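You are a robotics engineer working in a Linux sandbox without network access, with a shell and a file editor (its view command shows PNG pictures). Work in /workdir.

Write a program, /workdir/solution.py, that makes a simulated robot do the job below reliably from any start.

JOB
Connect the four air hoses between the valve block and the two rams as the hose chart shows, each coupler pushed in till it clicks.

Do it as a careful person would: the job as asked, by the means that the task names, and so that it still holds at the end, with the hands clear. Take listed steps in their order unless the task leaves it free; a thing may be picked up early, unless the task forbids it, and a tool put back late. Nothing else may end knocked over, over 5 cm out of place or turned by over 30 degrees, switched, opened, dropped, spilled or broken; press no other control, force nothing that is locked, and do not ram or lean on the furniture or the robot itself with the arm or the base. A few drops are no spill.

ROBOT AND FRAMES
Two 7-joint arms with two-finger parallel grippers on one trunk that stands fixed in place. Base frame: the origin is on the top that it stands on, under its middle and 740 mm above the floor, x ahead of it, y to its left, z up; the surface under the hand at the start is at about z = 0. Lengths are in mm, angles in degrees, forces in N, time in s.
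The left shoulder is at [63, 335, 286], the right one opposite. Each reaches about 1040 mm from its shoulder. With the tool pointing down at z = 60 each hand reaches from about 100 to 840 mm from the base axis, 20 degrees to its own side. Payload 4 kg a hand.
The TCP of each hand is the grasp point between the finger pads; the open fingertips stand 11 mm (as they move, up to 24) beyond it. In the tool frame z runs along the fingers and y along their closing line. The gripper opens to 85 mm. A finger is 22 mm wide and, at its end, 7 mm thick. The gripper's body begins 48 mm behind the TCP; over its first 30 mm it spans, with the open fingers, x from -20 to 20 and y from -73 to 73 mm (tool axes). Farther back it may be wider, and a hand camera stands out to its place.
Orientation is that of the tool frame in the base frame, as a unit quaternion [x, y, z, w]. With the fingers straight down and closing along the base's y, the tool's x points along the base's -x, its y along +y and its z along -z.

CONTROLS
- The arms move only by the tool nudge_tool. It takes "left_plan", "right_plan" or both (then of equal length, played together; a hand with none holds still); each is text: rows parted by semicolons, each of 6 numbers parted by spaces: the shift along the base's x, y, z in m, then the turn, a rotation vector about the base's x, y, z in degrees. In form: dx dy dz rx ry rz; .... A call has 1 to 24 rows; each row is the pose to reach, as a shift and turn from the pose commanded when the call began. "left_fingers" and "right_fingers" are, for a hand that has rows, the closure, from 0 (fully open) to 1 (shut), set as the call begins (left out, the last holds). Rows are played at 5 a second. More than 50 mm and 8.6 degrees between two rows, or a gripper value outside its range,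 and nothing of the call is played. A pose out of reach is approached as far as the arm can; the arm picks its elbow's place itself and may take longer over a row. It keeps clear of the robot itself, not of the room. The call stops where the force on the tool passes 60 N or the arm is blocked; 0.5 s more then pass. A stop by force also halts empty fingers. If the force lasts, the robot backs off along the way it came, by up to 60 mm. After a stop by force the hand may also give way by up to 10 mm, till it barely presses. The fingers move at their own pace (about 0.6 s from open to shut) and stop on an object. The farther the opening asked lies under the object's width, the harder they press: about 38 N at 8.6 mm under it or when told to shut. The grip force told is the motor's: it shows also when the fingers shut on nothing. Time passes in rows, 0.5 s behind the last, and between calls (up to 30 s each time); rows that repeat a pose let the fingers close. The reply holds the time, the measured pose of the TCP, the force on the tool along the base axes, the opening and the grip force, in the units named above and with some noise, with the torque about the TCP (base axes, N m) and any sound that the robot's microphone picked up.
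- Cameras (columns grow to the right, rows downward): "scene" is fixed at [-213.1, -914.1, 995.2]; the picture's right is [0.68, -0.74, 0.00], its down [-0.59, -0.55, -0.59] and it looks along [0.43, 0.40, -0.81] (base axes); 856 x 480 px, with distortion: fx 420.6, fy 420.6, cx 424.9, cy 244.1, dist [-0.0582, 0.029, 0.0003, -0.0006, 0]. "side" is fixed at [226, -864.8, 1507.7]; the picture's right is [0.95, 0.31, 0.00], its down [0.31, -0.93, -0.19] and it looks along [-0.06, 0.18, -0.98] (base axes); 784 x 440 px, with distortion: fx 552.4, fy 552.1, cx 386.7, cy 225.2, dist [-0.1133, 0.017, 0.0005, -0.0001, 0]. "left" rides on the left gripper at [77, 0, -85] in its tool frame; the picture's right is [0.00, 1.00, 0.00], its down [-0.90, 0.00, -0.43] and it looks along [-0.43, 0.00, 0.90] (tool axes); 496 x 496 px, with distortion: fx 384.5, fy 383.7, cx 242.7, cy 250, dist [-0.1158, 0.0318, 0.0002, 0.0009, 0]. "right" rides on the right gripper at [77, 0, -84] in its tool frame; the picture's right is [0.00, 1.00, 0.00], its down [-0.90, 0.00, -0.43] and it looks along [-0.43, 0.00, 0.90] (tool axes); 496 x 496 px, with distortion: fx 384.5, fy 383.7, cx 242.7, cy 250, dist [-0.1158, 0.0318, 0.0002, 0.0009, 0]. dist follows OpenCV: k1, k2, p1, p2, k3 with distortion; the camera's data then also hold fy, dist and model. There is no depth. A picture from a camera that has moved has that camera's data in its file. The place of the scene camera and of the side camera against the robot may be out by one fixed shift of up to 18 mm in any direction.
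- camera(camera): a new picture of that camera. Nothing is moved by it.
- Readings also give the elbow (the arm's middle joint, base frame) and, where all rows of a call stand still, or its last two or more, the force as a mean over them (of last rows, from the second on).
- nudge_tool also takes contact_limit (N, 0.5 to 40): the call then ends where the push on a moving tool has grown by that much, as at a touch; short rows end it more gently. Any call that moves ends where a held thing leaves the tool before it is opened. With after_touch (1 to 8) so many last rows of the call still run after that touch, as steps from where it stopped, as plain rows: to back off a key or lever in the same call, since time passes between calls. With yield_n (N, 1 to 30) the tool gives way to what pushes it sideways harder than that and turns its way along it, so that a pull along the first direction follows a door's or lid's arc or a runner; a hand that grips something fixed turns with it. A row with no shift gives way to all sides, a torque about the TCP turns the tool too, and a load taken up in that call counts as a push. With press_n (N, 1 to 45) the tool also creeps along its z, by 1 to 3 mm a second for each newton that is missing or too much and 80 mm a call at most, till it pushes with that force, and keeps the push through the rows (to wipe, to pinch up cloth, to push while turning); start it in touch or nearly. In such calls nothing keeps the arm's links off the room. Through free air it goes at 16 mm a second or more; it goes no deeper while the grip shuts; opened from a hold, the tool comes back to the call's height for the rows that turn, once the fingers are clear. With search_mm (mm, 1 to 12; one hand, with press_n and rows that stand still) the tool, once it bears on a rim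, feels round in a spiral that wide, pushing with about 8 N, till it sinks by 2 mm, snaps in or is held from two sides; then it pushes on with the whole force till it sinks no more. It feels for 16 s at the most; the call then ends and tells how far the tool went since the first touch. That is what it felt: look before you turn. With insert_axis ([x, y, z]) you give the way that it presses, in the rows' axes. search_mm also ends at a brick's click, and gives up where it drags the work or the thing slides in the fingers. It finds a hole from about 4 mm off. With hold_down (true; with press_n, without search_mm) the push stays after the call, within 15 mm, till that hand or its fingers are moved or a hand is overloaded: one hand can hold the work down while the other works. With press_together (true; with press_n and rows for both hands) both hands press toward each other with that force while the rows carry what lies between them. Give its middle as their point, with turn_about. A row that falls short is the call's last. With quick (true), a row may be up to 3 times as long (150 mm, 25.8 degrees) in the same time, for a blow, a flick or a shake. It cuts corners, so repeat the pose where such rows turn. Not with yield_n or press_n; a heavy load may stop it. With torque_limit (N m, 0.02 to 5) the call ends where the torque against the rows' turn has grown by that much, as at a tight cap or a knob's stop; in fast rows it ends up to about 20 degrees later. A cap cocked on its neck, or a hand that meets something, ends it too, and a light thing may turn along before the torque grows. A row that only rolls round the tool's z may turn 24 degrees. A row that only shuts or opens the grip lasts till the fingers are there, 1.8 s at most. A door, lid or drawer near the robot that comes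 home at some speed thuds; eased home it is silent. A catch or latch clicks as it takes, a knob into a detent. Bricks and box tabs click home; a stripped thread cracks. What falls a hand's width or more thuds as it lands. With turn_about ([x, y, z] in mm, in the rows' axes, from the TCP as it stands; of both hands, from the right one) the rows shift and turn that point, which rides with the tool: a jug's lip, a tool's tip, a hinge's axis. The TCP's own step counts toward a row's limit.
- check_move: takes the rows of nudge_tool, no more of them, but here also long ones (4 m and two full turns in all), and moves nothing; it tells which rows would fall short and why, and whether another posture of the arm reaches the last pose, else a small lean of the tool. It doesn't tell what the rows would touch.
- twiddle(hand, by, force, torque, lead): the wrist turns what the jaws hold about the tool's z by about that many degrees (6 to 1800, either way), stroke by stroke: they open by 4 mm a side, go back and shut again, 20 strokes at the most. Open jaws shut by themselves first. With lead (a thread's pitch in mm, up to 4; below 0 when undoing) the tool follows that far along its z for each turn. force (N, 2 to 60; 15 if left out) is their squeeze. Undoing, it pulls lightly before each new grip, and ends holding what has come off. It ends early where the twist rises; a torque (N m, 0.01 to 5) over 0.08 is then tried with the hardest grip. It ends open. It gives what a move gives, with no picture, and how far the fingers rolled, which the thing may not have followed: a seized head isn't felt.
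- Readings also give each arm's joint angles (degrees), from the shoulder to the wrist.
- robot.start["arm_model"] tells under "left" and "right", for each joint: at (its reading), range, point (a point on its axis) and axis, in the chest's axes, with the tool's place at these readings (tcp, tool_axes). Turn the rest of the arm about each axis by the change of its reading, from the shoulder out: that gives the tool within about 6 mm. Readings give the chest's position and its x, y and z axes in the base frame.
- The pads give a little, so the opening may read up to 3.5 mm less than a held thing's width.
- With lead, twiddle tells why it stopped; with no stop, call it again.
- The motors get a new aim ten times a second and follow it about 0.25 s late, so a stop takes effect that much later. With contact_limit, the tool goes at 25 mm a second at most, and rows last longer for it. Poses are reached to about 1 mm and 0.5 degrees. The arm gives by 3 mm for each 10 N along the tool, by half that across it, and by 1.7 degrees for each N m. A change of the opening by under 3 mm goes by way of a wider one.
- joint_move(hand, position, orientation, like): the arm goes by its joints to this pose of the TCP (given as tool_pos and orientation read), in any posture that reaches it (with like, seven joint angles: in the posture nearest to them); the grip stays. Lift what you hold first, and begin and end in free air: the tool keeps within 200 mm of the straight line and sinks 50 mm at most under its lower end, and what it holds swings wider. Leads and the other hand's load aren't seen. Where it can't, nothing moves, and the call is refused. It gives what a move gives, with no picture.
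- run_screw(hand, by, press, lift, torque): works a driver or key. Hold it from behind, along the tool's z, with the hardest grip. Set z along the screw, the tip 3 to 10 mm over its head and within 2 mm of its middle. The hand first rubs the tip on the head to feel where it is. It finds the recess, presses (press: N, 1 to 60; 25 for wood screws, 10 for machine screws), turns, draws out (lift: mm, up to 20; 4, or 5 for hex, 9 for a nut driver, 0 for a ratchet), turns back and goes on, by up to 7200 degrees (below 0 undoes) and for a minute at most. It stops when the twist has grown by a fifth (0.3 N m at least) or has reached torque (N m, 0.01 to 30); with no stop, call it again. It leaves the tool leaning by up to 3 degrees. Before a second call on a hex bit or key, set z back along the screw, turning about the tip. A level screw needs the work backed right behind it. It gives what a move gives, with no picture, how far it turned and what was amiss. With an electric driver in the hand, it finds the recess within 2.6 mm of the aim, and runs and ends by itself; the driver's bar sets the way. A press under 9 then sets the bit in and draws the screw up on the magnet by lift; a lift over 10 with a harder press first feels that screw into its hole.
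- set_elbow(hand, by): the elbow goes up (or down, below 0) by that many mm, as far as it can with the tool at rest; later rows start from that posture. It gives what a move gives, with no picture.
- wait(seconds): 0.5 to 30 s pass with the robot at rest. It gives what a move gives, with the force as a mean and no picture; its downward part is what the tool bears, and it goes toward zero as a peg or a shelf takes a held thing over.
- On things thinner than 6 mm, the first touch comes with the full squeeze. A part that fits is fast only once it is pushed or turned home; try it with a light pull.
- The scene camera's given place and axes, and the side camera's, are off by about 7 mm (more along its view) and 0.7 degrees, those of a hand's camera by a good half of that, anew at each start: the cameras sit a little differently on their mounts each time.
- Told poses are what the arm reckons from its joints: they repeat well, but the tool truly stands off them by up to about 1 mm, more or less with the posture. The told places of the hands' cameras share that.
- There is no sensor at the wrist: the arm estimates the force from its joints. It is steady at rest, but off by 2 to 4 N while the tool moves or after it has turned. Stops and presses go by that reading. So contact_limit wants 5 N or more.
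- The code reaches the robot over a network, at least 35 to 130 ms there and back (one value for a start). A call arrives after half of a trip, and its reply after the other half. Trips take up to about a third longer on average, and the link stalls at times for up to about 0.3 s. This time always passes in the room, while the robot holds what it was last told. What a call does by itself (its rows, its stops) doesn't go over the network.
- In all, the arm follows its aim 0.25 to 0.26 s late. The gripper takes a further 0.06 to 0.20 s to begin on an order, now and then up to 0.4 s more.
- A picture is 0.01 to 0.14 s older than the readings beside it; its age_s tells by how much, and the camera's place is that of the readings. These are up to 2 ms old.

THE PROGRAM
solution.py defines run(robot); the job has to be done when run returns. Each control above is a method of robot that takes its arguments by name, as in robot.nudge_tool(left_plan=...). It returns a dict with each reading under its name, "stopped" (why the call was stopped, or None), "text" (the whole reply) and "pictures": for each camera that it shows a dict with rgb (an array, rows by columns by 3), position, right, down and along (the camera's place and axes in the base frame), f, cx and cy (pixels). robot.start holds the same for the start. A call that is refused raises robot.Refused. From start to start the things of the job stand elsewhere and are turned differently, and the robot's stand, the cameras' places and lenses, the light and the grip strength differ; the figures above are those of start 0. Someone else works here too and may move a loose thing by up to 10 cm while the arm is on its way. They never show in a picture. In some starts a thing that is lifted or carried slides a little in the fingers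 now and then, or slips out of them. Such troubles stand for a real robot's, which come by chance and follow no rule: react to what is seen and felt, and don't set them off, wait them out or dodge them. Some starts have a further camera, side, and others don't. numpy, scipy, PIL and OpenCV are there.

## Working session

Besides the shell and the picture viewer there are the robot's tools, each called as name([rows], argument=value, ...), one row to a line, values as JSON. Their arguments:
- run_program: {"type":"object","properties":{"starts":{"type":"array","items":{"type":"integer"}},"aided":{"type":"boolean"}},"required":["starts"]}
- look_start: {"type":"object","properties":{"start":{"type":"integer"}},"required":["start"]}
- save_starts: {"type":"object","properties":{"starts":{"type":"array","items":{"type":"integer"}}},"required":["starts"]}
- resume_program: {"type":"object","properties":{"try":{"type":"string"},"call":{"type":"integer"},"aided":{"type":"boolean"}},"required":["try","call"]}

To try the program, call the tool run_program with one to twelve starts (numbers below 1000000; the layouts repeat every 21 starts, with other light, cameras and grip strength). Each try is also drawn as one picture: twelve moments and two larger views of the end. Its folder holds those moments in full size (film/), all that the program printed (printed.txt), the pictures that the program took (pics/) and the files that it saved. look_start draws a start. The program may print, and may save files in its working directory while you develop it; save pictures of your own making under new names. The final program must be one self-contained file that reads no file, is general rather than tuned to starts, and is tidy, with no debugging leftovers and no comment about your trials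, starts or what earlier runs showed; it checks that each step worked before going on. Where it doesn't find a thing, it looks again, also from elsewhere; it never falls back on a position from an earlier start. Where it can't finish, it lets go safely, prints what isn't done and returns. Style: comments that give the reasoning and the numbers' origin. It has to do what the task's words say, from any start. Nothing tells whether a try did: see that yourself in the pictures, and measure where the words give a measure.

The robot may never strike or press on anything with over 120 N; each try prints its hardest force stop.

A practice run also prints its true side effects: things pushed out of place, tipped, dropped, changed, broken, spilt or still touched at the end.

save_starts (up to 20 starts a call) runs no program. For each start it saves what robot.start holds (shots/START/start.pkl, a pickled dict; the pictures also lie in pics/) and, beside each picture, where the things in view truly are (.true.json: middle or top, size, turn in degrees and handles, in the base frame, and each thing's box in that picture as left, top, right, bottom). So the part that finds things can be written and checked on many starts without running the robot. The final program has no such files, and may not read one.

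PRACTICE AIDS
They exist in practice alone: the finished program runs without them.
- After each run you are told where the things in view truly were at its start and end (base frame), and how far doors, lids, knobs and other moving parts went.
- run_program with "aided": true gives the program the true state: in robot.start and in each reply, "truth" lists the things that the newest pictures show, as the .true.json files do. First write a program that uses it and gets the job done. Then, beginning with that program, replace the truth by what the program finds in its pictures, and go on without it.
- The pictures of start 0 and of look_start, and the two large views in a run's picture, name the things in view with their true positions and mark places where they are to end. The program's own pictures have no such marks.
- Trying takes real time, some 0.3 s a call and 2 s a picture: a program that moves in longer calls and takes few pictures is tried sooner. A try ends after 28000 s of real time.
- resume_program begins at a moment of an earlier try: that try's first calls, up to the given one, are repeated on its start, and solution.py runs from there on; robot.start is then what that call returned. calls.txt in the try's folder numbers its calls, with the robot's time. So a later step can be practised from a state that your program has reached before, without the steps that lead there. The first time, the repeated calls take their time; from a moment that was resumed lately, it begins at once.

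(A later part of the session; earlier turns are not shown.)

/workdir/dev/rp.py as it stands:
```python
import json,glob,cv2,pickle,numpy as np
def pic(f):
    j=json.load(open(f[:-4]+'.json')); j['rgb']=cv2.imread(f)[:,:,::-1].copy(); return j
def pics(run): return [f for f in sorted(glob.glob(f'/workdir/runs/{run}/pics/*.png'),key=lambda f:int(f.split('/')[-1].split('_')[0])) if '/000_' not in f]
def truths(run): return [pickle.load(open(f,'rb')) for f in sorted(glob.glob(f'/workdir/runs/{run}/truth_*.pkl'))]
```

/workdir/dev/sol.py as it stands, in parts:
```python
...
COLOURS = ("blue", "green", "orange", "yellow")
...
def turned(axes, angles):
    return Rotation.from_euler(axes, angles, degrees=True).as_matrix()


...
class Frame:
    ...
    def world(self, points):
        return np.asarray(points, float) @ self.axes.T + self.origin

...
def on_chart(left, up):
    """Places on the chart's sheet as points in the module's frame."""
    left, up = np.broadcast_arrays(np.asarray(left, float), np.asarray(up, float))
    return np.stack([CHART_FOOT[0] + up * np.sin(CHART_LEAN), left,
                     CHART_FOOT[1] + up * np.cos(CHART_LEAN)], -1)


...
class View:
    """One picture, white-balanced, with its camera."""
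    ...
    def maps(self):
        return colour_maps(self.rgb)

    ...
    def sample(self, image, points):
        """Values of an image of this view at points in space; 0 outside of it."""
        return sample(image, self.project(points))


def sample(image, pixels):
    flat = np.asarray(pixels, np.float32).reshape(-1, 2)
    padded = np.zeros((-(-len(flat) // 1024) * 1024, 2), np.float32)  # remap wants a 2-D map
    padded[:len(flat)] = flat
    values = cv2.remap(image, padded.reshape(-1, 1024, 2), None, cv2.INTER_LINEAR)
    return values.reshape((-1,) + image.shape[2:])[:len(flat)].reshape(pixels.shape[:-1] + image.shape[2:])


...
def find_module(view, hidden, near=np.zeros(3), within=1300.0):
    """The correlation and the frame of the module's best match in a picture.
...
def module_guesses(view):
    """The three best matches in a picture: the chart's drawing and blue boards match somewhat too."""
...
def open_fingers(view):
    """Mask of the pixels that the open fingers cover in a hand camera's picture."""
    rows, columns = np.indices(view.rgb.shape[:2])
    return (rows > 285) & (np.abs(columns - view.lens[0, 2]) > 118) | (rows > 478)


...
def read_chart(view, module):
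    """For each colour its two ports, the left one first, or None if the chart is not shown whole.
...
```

View /workdir/view/m222.png

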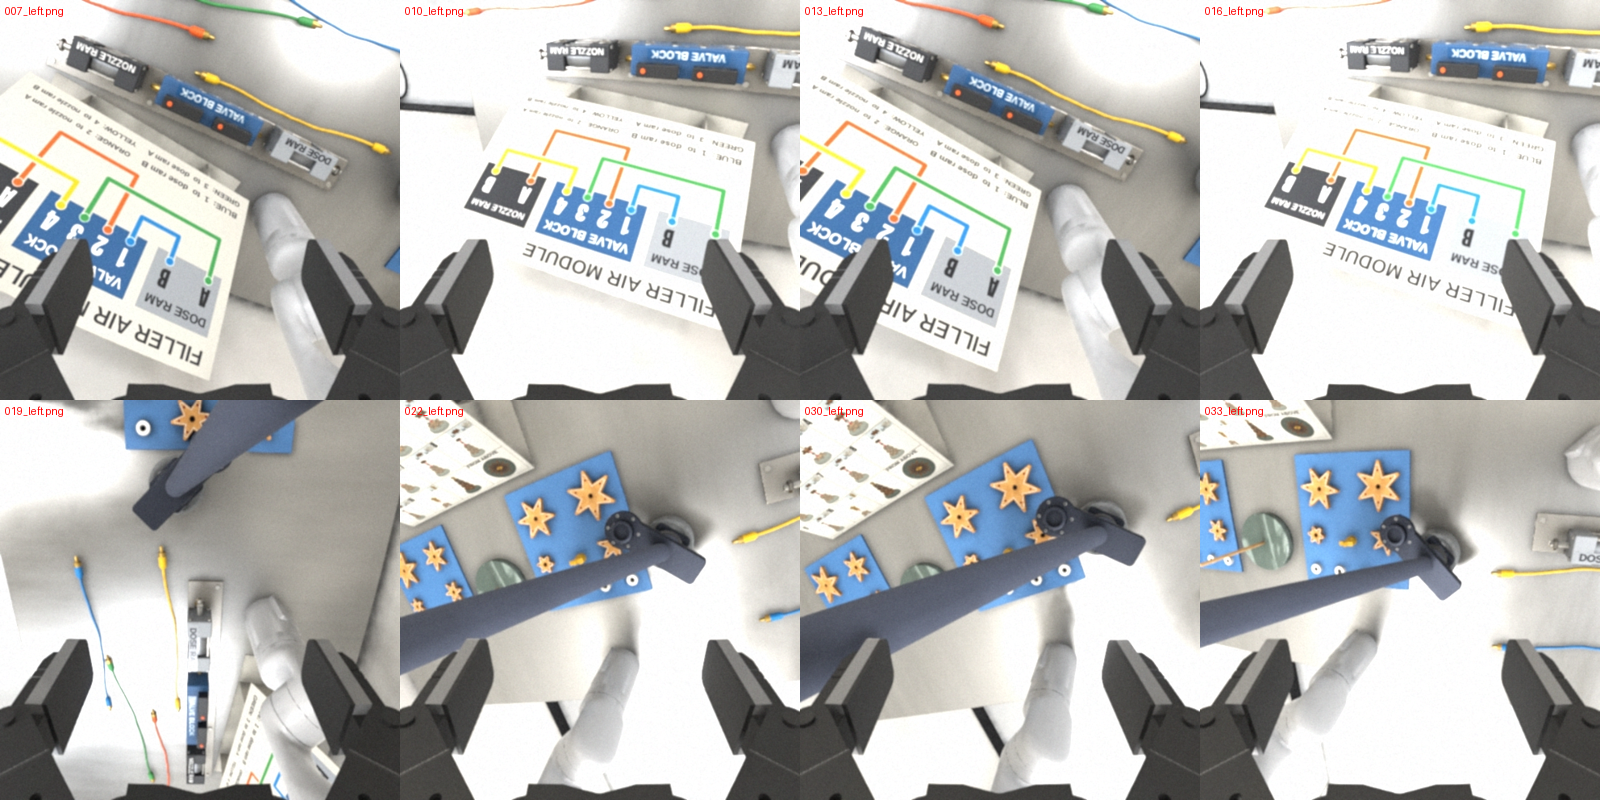

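```bash
cd /workdir; cat dev/cases.py | head -40; cat > dev/t30.py <<'E'
import sys, json, glob, numpy as np
sys.path.insert(0,'dev')
from PIL import Image
import sol
from sol import *
np.set_printoptions(precision=1, suppress=True)
def load(f):
    d=json.load(open(f[:-4]+'.json')); d['rgb']=np.array(Image.open(f).convert('RGB')); return d
if __name__=='__main__':
    for f in sorted(glob.glob('runs/028_start222/pics/*_s*.png')):
        v=View(load(f))
        print(f[-14:], [(round(s,2), m.origin[:2], round(m.yaw)) for s,m in module_guesses(v)])
    for f in sorted(glob.glob('runs/028_start222/pics/*_left.png'))[1:9]:
        v=View(load(f))
        s,m=find_module(v, open_fingers(v))
        print(f[-14:], round(s,2), m and (m.origin[:2], round(m.yaw)), m and read_chart(v,m))
E
timeout 300 python3 dev/t30.py; cat runs/028_start222/pics/000_scene.json | head -50
```

```text
"""Recorded pictures of a run with what the log says about them."""
import sys,pickle,re,glob,os; sys.path.insert(0,'/workdir/dev')
import rp,numpy as np,sol
from sol import *
def nums(s): return np.array(re.findall(r'-?\d+\.?\d*(?:e-?\d+)?',s),float)
class Run_:
    def __init__(s,run):
        s.run=run; s.L=open(f'/workdir/runs/{run}/log.txt').read().splitlines()
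        s.cams=[int(re.match(r'  #(\d+)',l).group(1)) for l in s.L if re.match(r'  #\d+ camera',l)]
        s.P=rp.pics(run)
        mod=[l for l in s.L if l.startswith('[')][-1]
        a=nums(mod.split('[(')[0]); s.module=Frame(a[0],a[1],a[3]); s.err=a[4:10]
    def view(s,n): return View(rp.pic(s.P[s.cams.index(n)])).corrected(s.err)
    def truth(s,n): return pickle.load(open(f'/workdir/runs/{s.run}/truth_{n:03d}.pkl','rb'))
    def before(s,i,k):
        return [int(re.match(r'  #(\d+)',l).group(1)) for l in s.L[:i] if re.match(r'  #\d+ camera',l)][-k:]
    def colour_after(s,i):
        return next((l.split()[0] for l in s.L[i:] if ' hose: ' in l),None)
    def blank(s,view):
        j=Job.__new__(Job); j.module=s.module; return j.keep_hoses(view)
def hand_pose(view_raw):
    """The hand's pose from the (uncorrected) camera's."""
    j=np.array([[0,1,0],[-0.90,0,-0.43],[-0.43,0,0.90]],float); u,_,vt=np.linalg.svd(j); j=u@vt
    tool=view_raw.axes.T@j
    return tool
/000_scene.png [(0.85, array([349.5, 363.5]), 134), (0.56, array([-105.5, -102.2]), 118), (0.66, array([-23.5,  25. ]), 46)]
s/000_side.png [(0.84, array([325. , 352.2]), 134), (0.61, array([-274.2,  -77.2]), 109), (0.65, array([-105.7,   45.5]), 270)]
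/034_scene.png [(0.86, array([349.2, 363.2]), 134), (0.71, array([-11. , 649.5]), 127), (0.68, array([ -37.7, -160.8]), 153)]
s/035_side.png [(0.84, array([325. , 352.3]), 133), (0.7, array([138.2, 698.2]), 127), (0.64, array([ -48. , -173.2]), 152)]
/052_scene.png [(0.86, array([349.3, 363.3]), 134), (0.71, array([-11. , 649.5]), 127), (0.68, array([ -37. , -160.8]), 152)]
s/053_side.png [(0.85, array([325. , 352.3]), 134), (0.7, array([138.2, 698.2]), 127), (0.64, array([ -48. , -173.3]), 152)]
/069_scene.png [(0.86, array([349.2, 363.2]), 134), (0.71, array([-11.7, 648.8]), 127), (0.68, array([ -37.3, -161. ]), 153)]
s/070_side.png [(0.85, array([325. , 352.3]), 134), (0.7, array([137.5, 697.5]), 127), (0.64, array([ -48.7, -173.2]), 153)]
s/007_left.png 0.8 (array([348.5, 365. ]), 134) None
s/010_left.png 0.79 (array([347.2, 363.8]), 134) None
s/013_left.png 0.81 (array([348.4, 365. ]), 134) None
s/016_left.png 0.81 (array([345.8, 363. ]), 134) None
s/019_left.png 0.64 (array([304.7, 336. ]), 134) None
s/022_left.png 0.76 (array([-240.7,   48.5]), 315) None
s/030_left.png 0.68 (array([-537.5, -247.5]), 310) None
s/033_left.png 0.78 (array([-247. ,   52.2]), 316) None
{"position": [1022.1, 360.9, 902.7], "right": [-0.1517, 0.9884, 0.0], "down": [0.8092, 0.1242, -0.5743], "along": [-0.5676, -0.0871, -0.8187], "f": 532.6, "cx": 424.9, "cy": 244.1, "fy": 532.6, "dist": [-0.0582, 0.029, 0.0003, -0.0006, 0], "model": "radial", "age_s": 0.083}
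```

View /workdir/runs/028_start222/pics/034_scene.png

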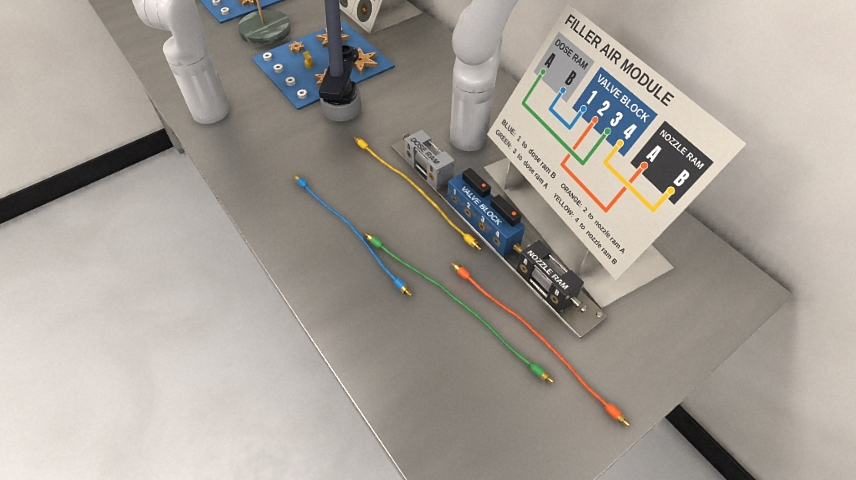

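View /workdir/runs/028_start222/pics/035_side.png

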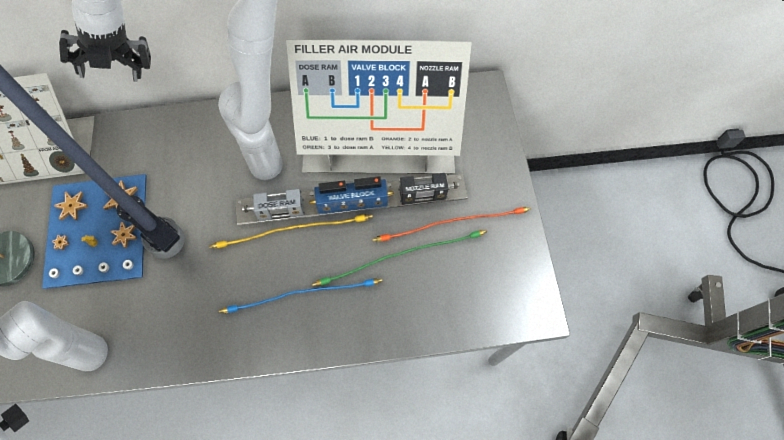

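```bash
cd /workdir; cat > dev/t31.py <<'E'
import sys
sys.path.insert(0,'dev')
from t30 import *
out=[]
for n in ('007_left','010_left','013_left','016_left','000_scene','034_scene','000_side','035_side'):
    v=View(load(f'runs/028_start222/pics/{n}.png'))
    s,m=find_module(v, open_fingers(v)) if 'left' in n else module_guesses(v)[0]
    left, up = np.meshgrid(np.arange(330, -331, -1.0), np.arange(0, 300, 1.0))
    pivot = on_chart(0, 100) * [1, 1, 0]
    turn=-7
    sheet = m.world((on_chart(left, up) - pivot) @ turned("z", turn).T + pivot)
    rgb=np.clip(v.sample(v.rgb,sheet),0,255).astype(np.uint8)[::-1]
    mp=np.zeros_like(rgb)
    for c,col in zip(COLOURS,((0,80,255),(0,200,0),(255,80,0),(255,255,0))):
        mp[(v.sample(v.maps[c],sheet)>0.4)[::-1]]=col
    out.append(np.hstack([rgb,mp]))
    print(n, read_chart(v,m))
Image.fromarray(np.vstack(out)).resize((990,1800)).save('view/c222.png')
a=np.array(Image.open('runs/028_start222/pics/010_left.png').convert('RGB'))
hsv=cv2.cvtColor(View(load('runs/028_start222/pics/010_left.png')).rgb/255,cv2.COLOR_RGB2HSV)
for r in range(184,196): print(r, a[r,160], hsv[r,160].round(2).tolist())
E
timeout 300 python3 dev/t31.py
```

```text
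007_left None
010_left None
013_left None
016_left None
000_scene None
034_scene {'blue': (1, 2), 'green': (0, 4), 'orange': (3, 6), 'yellow': (5, 7)}
000_side None
035_side {'blue': (1, 2), 'green': (0, 4), 'orange': (3, 6), 'yellow': (5, 7)}
184 [255 255 255] [221.3800048828125, 0.03999999910593033, 1.0199999809265137]
185 [255 255 255] [221.3800048828125, 0.03999999910593033, 1.0199999809265137]
186 [255 253 255] [233.05999755859375, 0.03999999910593033, 1.0199999809265137]
187 [254 254 253] [219.3000030517578, 0.03999999910593033, 1.0099999904632568]
188 [255 255 252] [213.38999938964844, 0.029999999329447746, 1.0099999904632568]
189 [254 254 236] [76.6500015258789, 0.05000000074505806, 0.9900000095367432]
190 [252 251 202] [62.970001220703125, 0.17000000178813934, 0.9800000190734863]
191 [248 248 150] [61.97999954223633, 0.3799999952316284, 0.9700000286102295]
192 [249 248 110] [60.939998626708984, 0.5400000214576721, 0.9700000286102295]
193 [254 252 107] [60.5, 0.5600000023841858, 0.9800000190734863]
194 [255 254 139] [61.18000030517578, 0.4399999976158142, 0.9900000095367432]
195 [255 255 189] [63.150001525878906, 0.23999999463558197, 1.0]
```

View /workdir/view/c222.png

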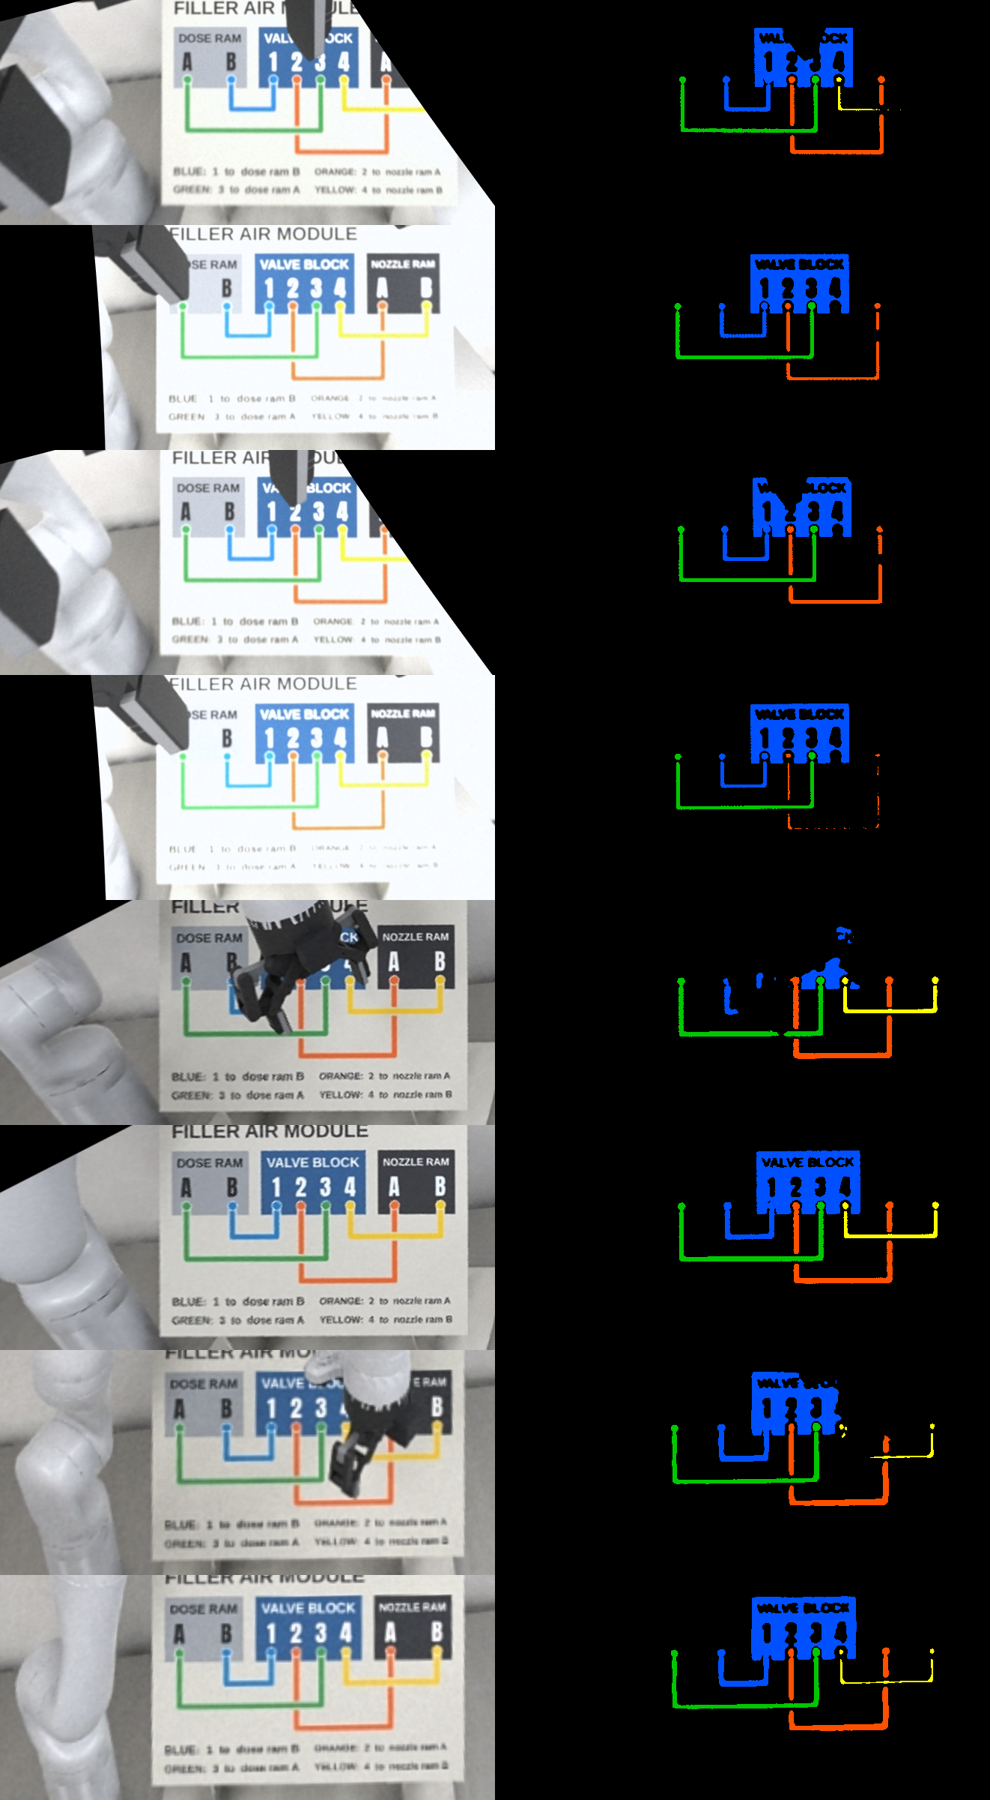

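```bash
cd /workdir; cat src/35_couplers.py; cat src/50_arm.py
```

```text
# ------------------------------------------------------------------ couplers

# A coupler, measured in close pictures, as (place along its axis, radius) from the point where it
# is gripped, the middle of its coloured sleeve.  Seated, its collar lies on the port.
SLEEVE = ((-15, 5), (-9, 8), (10, 8))
COLLAR = ((10, 8), (19, 8))
NIPPLE = ((19, 3.5), (30, 3.5), (32, 2))
RADIUS, SEATED, TIP = 8.0, 19.0, 32.0
HOSE_RADIUS = 3.5


def grid_of(*ticks):
    return np.array(list(itertools.product(*ticks)), float)


def coupler_score(view, colour, poses):
    """How well a picture shows a coupler at each pose: the weakest of its marks counts most."""
    own, brass = view.maps[colour], view.maps["brass"]

    def seen(image, along, across):
        values = view.sample(image, around(poses, grid_of(along, across, [0])))
        return values.reshape(len(poses), len(along), len(across))

    marks = np.array([
        seen(own, (-7, -2, 3, 8), (-5.5, 0, 5.5)).mean((1, 2)),                     # the sleeve
        1 - seen(own, (-7, 0, 7), (-12, 12)).mean((1, 2)),                          # nothing beside it
        1 - seen(own, (-19, -23), (-8, 8)).mean((1, 2)),                            # a neck behind it
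        seen(own, (-19, -26, -33, -40, -47), (-5, -2.5, 0, 2.5, 5)).max(2).mean(1),  # the hose goes on
        ramp(seen(brass, (13, 16, 23, 27), (-2.5, 0, 2.5)).mean((1, 2)), 0, 0.7),   # brass before it
        1 - seen(own, (14, 17, 37, 43), (-3, 3)).mean((1, 2))])                     # and no plastic
    whole = view.inside(view.project(around(poses, grid_of((-22, TIP), (-8, 8), [0])))).all(1)
    return whole * (marks.min(0) + 2 * marks.mean(0)) / 3


def spot_couplers(view, colour, height=RADIUS):
    """(score, pose) of the couplers of a colour in a picture, taken to lie level at this height."""
    own = view.maps[colour]
    scale = view.lens[0, 0] / (view.place[2] - height)
    # Blurred by 4 mm a hose keeps 0.62 of its colour and a sleeve 0.95; boards survive far more blur.
    thick, broad = (cv2.GaussianBlur(own, (0, 0), blur * scale) for blur in (4, 14))
    patches, count = ndimage.label((thick > 0.74) & (broad < 0.7))
    found = []
    for pixel in ndimage.center_of_mass(patches > 0, patches, range(1, count + 1)):
        poses = grid_of((-6, -3, 0, 3, 6), (-6, -3, 0, 3, 6), [0], range(0, 360, 12), [0], [0])
        poses[:, :3] += view.at_height(np.array([pixel[::-1]]), height)
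        best = poses[coupler_score(view, colour, poses).argmax()]
        poses = best + grid_of(np.arange(-3, 4), np.arange(-3, 4), [0], np.arange(-9, 10, 3), [0], [0])
        scores = coupler_score(view, colour, poses)
        if scores.max() > 0.75:
            found.append((float(scores.max()), poses[scores > scores.max() - 0.01].mean(0)))
    return found


def coverage(view, pose, profile, pixels, softness):
    """How much of each pixel a turned part of a coupler covers."""
    angles = np.radians(np.arange(0, 360, 20))
    rims = [(along, radius * np.cos(a), radius * np.sin(a)) for along, radius in profile for a in angles]
    outline = view.project(around(pose, rims))
    hull = outline[cv2.convexHull(outline.astype(np.float32), returnPoints=False)[:, 0]]
    normals = unit((np.roll(hull, -1, 0) - hull)[:, ::-1] * [1, -1])
    outside = (pixels @ normals.T - (hull * normals).sum(1)).max(1)
    return ramp(-outside, -softness, softness)


def fit_coupler(views, colour, guess, spreads):
    """The coupler's pose that best explains the pictures, and the mean misfit (0 to 1) that is left.

    spreads tell how well x, y, z, yaw and pitch of the guess are known.
    """
    window = grid_of(np.arange(-16, 38, 0.7), np.arange(-12.6, 12.7, 0.7), [0])

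    def misfits(x, samples, softness):
        pose, parts = np.r_[x, 0], []
        for view, pixels, own, brass in samples:
            sleeve, collar, nipple = (coverage(view, pose, part, pixels, softness) for part in (SLEEVE, COLLAR, NIPPLE))
            metal = np.maximum(collar, nipple)
            if (view.place - pose[:3]) @ axes_of(pose)[:, 0] > COLLAR[0][0]:  # seen from the front
                sleeve = sleeve * (1 - metal)
            else:
                metal = metal * (1 - sleeve)
            # Brass mirrors dark things too, so its outline counts for less than the plastic's.
            parts += [(sleeve - own)[window[:, 0] < 19], 0.4 * (metal - brass * (1 - own))[window[:, 0] > 4]]
        return np.concatenate(parts)

    def residuals(x, samples, softness):
        return np.r_[misfits(x, samples, softness), (x - guess[:5]) / spreads]

    x = np.array(guess[:5], float)
    for softness in (5.0, 1.5):  # pixels; the blurred round widens the basin
        samples = []
        for view in views:
            pixels = view.project(around(np.r_[x, 0], window))
            own, brass = (sample(cv2.GaussianBlur(view.maps[name], (0, 0), softness / 2), pixels)
                          for name in (colour, "brass"))
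            samples.append((view, pixels, own, brass))
        x = least_squares(residuals, x, lambda x, *more: approx_fprime(x, residuals, 0.1, *more),
                          args=(samples, softness), x_scale=[1, 1, 1, 3, 3], max_nfev=15, ftol=1e-4).x
    return np.r_[x, 0], float(np.abs(misfits(x, samples, softness)).mean())


def measure_coupler(views, colour, guess):
    """The pose of the coupler nearest to a guess, from two close pictures; None if they do not show one."""
    sights = []
    for view in views:
        poses = [pose for _, pose in spot_couplers(view, colour, guess[2])]
        sights += sorted(poses, key=lambda pose: np.linalg.norm(pose[:2] - guess[:2]))[:1]
    # Seen flat from behind a coupler hides its brass and is not spotted; then the fit starts from the guess.
    if len(sights) == 2 and np.linalg.norm(sights[0][:2] - sights[1][:2]) < 30:
        # It may lie on other hoses or droop over the table's edge: its height is where the two lines
        # of sight come closest.
        heights = np.arange(-40.0, 70.0)[:, None]
        a, b = (view.place + (sight[:3] - view.place) * (heights - view.place[2]) / (sight[2] - view.place[2])
                for view, sight in zip(views, sights))
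        best = (np.linalg.norm(a - b, axis=1) + 0.08 * np.abs(heights[:, 0] - RADIUS)).argmin()
        guess = np.r_[(a[best] + b[best]) / 2, sights[0][3:]]
    pose, misfit = fit_coupler(views, colour, guess, [8, 8, 3, 10, 2])
    if abs(pose[2] - RADIUS) < 3:  # on the table, which is known better than the pictures tell
        pose, misfit = fit_coupler(views, colour, np.r_[pose[:2], RADIUS, pose[3], 0, 0], [8, 8, 0.02, 10, 0.05])
    return pose if misfit < 0.15 else None


def short_of_seat(views, colour, seat):
    """How far before its seat a coupler sticks in a port; inf if the pictures show none there."""
    pose, misfit = fit_coupler([view.seen_from(seat) for view in views], colour, np.zeros(6), [10, 0.3, 0.3, 1, 1])
    return -pose[0] if misfit < 0.12 and -4 < -pose[0] < TIP - SEATED else np.inf


def spot_handles(points, anchor):
    """(pose, lead) of places where a hose lies flat, `lead` mm short of an end that points away from anchor."""
    handles = []
    for centre in np.unique(np.round(points[:, :2] / 20), axis=0) * 20:
        near = points[np.linalg.norm(points[:, :2] - centre, axis=1) < 20, :2]
        offsets = points[:, :2] - near.mean(0)
        distances = np.linalg.norm(offsets, axis=1)
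        # A raised stretch falls on different places in different pictures, and so looks broad.
        spreads, axes = np.linalg.eigh(np.cov(np.vstack([offsets[distances < 20], np.zeros((2, 2))]).T))
        way = axes[:, 1] * np.sign(axes[:, 1] @ (near.mean(0) - anchor[:2]))
        lead = distances[(distances < 190) & (offsets @ way > 0.6 * distances)].max(initial=0) - TIP
        pose = np.r_[near.mean(0), RADIUS, yaw_of(way), 0, 0]
        if (spreads[0] < 3.5 ** 2 and spreads[1] > 9.5 ** 2 and 35 < lead < 145
                and all(np.linalg.norm(pose[:2] - other[:2]) > 20 for other, _ in handles)):
            handles.append((pose, lead))
    return handles


def measure_handle(view, colour, guess):
    """The pose of a hose near a guess, from a close picture taken along it; None if it is not there."""
    along, across = np.arange(-15, 16, 3), np.arange(-18, 18.1, 0.5)
    points = around(guess, grid_of(along, across, [HOSE_RADIUS - RADIUS]))
    # Glare on the table pales a yellow hose to the tone of brass.
    seen = view.sample(view.maps["brass" if colour == "yellow" else colour], points).reshape(len(along), -1)
    widths = 0.5 * seen.sum(1)
    if widths.min() < HOSE_RADIUS or np.median(widths) > 4 * HOSE_RADIUS:
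        return None
    slope, offset = np.polyfit(along, seen @ across / seen.sum(1), 1)
    return np.r_[around(guess, [[0, offset, 0]])[0], guess[3] + np.degrees(np.arctan(slope)), 0, 0]


# ------------------------------------------------------------------ driving an arm

class Setback(Exception):
    """A step did not work; the job goes on from a fresh look."""


class Arm:
    """One arm of the robot: its moves, its readings and its camera."""

    def __init__(self, robot, hand):
        self.robot, self.hand = robot, hand
        self.body = Body(robot.start, hand)
        self.camera_error = np.zeros(6)
        self.heard, self.shut = set(), False
        self.take(robot.start)
        self.aim = self.pose

    def take(self, reply):
        def read(name):
            return np.array(reply[f"{self.hand}_{name}"], float)

        self.pose = pose_of(read("tool_pos"), Rotation.from_quat(read("orientation")).as_matrix())
        self.joints, self.width = read("joint angles"), float(read("width"))
        self.stopped = reply["stopped"]
        for line in reply["text"].splitlines():
            if line.startswith("heard:"):
                self.heard.update(line.replace(",", " ").split()[1:])
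        if self.stopped:
            self.aim = self.pose  # a stop makes the measured pose the commanded one

    def look(self, calibrated=True):
        view = View(self.robot.camera(camera=self.hand)["pictures"][self.hand])
        return view.corrected(self.camera_error) if calibrated else view

    def line(self, goal, speed=200.0, opening=None, rest=0, **options):
        """Move straight to a pose at a speed (mm/s) and stay there for `rest` rows."""
        if opening is not None:
            options[f"{self.hand}_fingers"] = float(1 - opening / 85)
            self.shut = opening == 0
        while True:
            shift = tool_place(goal) - tool_place(self.aim)
            turn = Rotation.from_matrix(tool_axes(goal) @ tool_axes(self.aim).T).as_rotvec(degrees=True)
            count = int(np.ceil(max(np.linalg.norm(shift) / (speed / 5), np.linalg.norm(turn) / 7, 1)))
            fractions = np.minimum(np.arange(1, count + rest + 1) / count, 1)[:24]
            rows = fractions[:, None] * np.r_[shift / 1000, turn]
            aim = pose_of(tool_place(self.aim) + fractions[-1] * shift,
                          Rotation.from_rotvec(rows[-1, 3:], degrees=True).as_matrix() @ tool_axes(self.aim))
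            plan = "; ".join(" ".join(f"{value:.5f}" for value in row) for row in rows)
            try:
                self.take(self.robot.nudge_tool(**{f"{self.hand}_plan": plan}, **options))
            except self.robot.Refused as refusal:
                raise Setback(f"a move was refused ({refusal})") from refusal
            if not self.stopped:
                self.aim = self.pose if "press_n" in options else aim  # a press takes the commanded pose along
            if self.stopped or fractions[-1] == 1:
                return not self.stopped

    def set_fingers(self, opening):
        # Four rows and the pause after them outlast the gripper's delay and its stroke.
        self.line(self.aim, opening=opening, rest=3)

    def swing(self, joints, pose=None):
        """One joint move to a posture, ending exactly at `pose` if that is given; False if it is refused."""
        if pose is None:
            pose = pose_of(*self.body.chain(joints)[2:])
        try:
            reply = self.robot.joint_move(hand=self.hand, position=tool_place(pose).tolist(), like=joints.tolist(),
                                          orientation=Rotation.from_matrix(tool_axes(pose)).as_quat().tolist())
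        except self.robot.Refused:
            return False
        self.aim = np.array(pose, float)
        self.take(reply)
        if self.stopped:
            raise Setback(f"a move was stopped ({self.stopped})")
        return True

    def travel(self, joints, pose=None):
        """Take the empty hand through free air to a posture; False if it does not get there."""
        for attempt in range(3):  # where the robot refuses a way, it is offered a detour
            way, here = self.body.route(self.joints, joints, direct=attempt == 0), self.joints
            if way is None:
                break
            while way:
                # joint_move refuses a swing of 200 mm from the straight line or a dip of 50 mm.
                if self.body.strays(here, way[0])[0] > 150:
                    way.insert(0, (here + way[0]) / 2)
                    continue
                here = way.pop(0)
                if not self.swing(here, None if way else pose):
                    break
            else:
                return True
        return False

    def visit(self, choices, like=None):
        """Go to one of these poses, the earlier and the nearer the better; False if none can be taken."""
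        choices = np.asarray(choices, float)
        choices = choices[self.body.reachable(choices, spare=25.0)]
        runs = (self.body.plan([pose], self.joints if like is None else like) for pose in choices)
        runs = list(itertools.islice(filter(None, runs), 8))
        best = np.argsort([run.cost + 0.3 * rank for rank, run in enumerate(runs)])[:3]
        return any(self.travel(runs[k].postures[0], runs[k].poses[0]) for k in best)

    def follow(self, poses, postures):
        """Go along planned postures in as few joint moves as keep near the path."""
        at = 0
        while at < len(poses) - 1:
            goal = at + 1
            while goal < len(poses) - 1:
                off, turn = self.body.strays(postures[at], postures[goal + 1], poses[at:goal + 2])
                # High up, there is nothing to touch.
                if off > 12 + 18 * ramp(poses[at:goal + 2, 2].min(), 120, 300) or turn > 12:
                    break
                goal += 1
            # Where the robot will not go by its joints, it goes straight and picks its elbow's place itself.
            if not self.swing(postures[goal], poses[goal]) and not all(map(self.line, poses[at + 1:goal + 1])):
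                raise Setback(f"a move was stopped ({self.stopped})")
            at = goal
```

```bash
cd /workdir; nproc; cat > dev/t32.py <<'E'
import sys
sys.path.insert(0,'dev')
from t30 import *
import os
for run in sorted(glob.glob('runs/02[238]_*')):
    fs=[f for f in sorted(glob.glob(run+'/pics/*_left.png')+glob.glob(run+'/pics/*_right.png')) if '000_' not in f][:40]
    cl=[];ye=[]
    for f in fs:
        a=np.array(Image.open(f).convert('RGB'))
        cl.append((a.max(2)>=250).mean())
        h,s,v=cv2.split(cv2.cvtColor(a.astype(np.float32)/255,cv2.COLOR_RGB2HSV))
        y=(np.abs(h-50)<16)&(s>0.5)&(v>0.4)
        if y.sum()>200: ye.append([(a[...,0][y]>=250).mean(), np.median(h[y]), np.median(s[y])])
    ye=np.array(ye).reshape(-1,3)
    print(run[5:], len(fs), 'clipped med %.2f max %.2f'%(np.median(cl),max(cl)), 'yellow clipped med %.2f max %.2f hue med %.0f max %.0f sat min %.2f'%(np.median(ye[:,0]),ye[:,0].max(),np.median(ye[:,1]),ye[:,1].max(),ye[:,2].min()) if len(ye) else '')
E
timeout 400 python3 dev/t32.py
```

```text
2
022_start105 40 clipped med 0.03 max 0.07 yellow clipped med 0.00 max 0.00 hue med 45 max 46 sat min 0.53
022_start106 40 clipped med 0.00 max 0.09 yellow clipped med 0.00 max 0.00 hue med 46 max 47 sat min 0.54
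022_start107 40 clipped med 0.07 max 0.12 yellow clipped med 0.01 max 0.23 hue med 37 max 39 sat min 0.63
022_start108 40 clipped med 0.00 max 0.07 yellow clipped med 0.00 max 0.00 hue med 41 max 43 sat min 0.55
022_start109 40 clipped med 0.08 max 0.14 yellow clipped med 0.00 max 0.18 hue med 43 max 44 sat min 0.56
022_start110 40 clipped med 0.00 max 0.03 yellow clipped med 0.00 max 0.00 hue med 43 max 44 sat min 0.56
022_start111 40 clipped med 0.05 max 0.11 yellow clipped med 0.00 max 0.05 hue med 47 max 48 sat min 0.55
022_start112 40 clipped med 0.06 max 0.09 yellow clipped med 0.00 max 0.06 hue med 39 max 41 sat min 0.57
022_start113 40 clipped med 0.05 max 0.12 yellow clipped med 0.00 max 0.24 hue med 42 max 44 sat min 0.54
022_start114 40 clipped med 0.01 max 0.07 yellow clipped med 0.00 max 0.14 hue med 45 max 46 sat min 0.57
022_start115 40 clipped med 0.00 max 0.11 yellow clipped med 0.00 max 0.01 hue med 42 max 43 sat min 0.57
022_start116 40 clipped med 0.04 max 0.08 yellow clipped med 0.00 max 0.02 hue med 42 max 44 sat min 0.59
023_start117 40 clipped med 0.03 max 0.07 yellow clipped med 0.00 max 0.10 hue med 42 max 44 sat min 0.58
023_start118 40 clipped med 0.03 max 0.10 yellow clipped med 0.00 max 0.13 hue med 40 max 42 sat min 0.59
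023_start119 40 clipped med 0.06 max 0.14 yellow clipped med 0.00 max 0.38 hue med 40 max 43 sat min 0.58
023_start120 40 clipped med 0.01 max 0.07 yellow clipped med 0.00 max 0.00 hue med 43 max 44 sat min 0.52
023_start121 40 clipped med 0.02 max 0.10 yellow clipped med 0.00 max 0.10 hue med 39 max 41 sat min 0.61
023_start122 40 clipped med 0.02 max 0.06 yellow clipped med 0.00 max 0.10 hue med 43 max 43 sat min 0.55
023_start123 40 clipped med 0.04 max 0.10 yellow clipped med 0.00 max 0.07 hue med 41 max 42 sat min 0.59
023_start124 40 clipped med 0.02 max 0.08 yellow clipped med 0.00 max 0.00 hue med 43 max 45 sat min 0.57
023_start125 40 clipped med 0.00 max 0.06 yellow clipped med 0.00 max 0.00 hue med 41 max 43 sat min 0.57
023_start138 40 clipped med 0.01 max 0.08 yellow clipped med 0.00 max 0.08 hue med 42 max 43 sat min 0.55
023_start139 40 clipped med 0.04 max 0.10 yellow clipped med 0.00 max 0.13 hue med 42 max 45 sat min 0.54
023_start141 40 clipped med 0.02 max 0.06 yellow clipped med 0.00 max 0.00 hue med 45 max 47 sat min 0.53
028_start212 40 clipped med 0.03 max 0.09 yellow clipped med 0.00 max 0.00 hue med 46 max 47 sat min 0.54
028_start214 40 clipped med 0.08 max 0.16 yellow clipped med 0.00 max 0.22 hue med 40 max 41 sat min 0.59
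028_start216 40 clipped med 0.08 max 0.13 yellow clipped med 0.01 max 0.42 hue med 41 max 44 sat min 0.54
028_start219 40 clipped med 0.05 max 0.12 yellow clipped med 0.00 max 0.32 hue med 43 max 45 sat min 0.57
028_start222 20 clipped med 0.35 max 0.60 yellow clipped med 0.62 max 0.75 hue med 49 max 59 sat min 0.54
028_start223 40 clipped med 0.06 max 0.17 yellow clipped med 0.04 max 0.44 hue med 43 max 46 sat min 0.57
028_start224 40 clipped med 0.00 max 0.05 yellow clipped med 0.00 max 0.02 hue med 40 max 41 sat min 0.57
028_start225 40 clipped med 0.02 max 0.07 yellow clipped med 0.00 max 0.00 hue med 43 max 44 sat min 0.55
028_start226 40 clipped med 0.06 max 0.11 yellow clipped med 0.00 max 0.26 hue med 42 max 43 sat min 0.58
028_start228 40 clipped med 0.00 max 0.02 yellow clipped med 0.00 max 0.00 hue med 47 max 48 sat min 0.54
028_start229 40 clipped med 0.04 max 0.11 yellow clipped med 0.00 max 0.14 hue med 43 max 44 sat min 0.55
028_start230 40 clipped med 0.06 max 0.11 yellow clipped med 0.00 max 0.16 hue med 40 max 42 sat min 0.56
```

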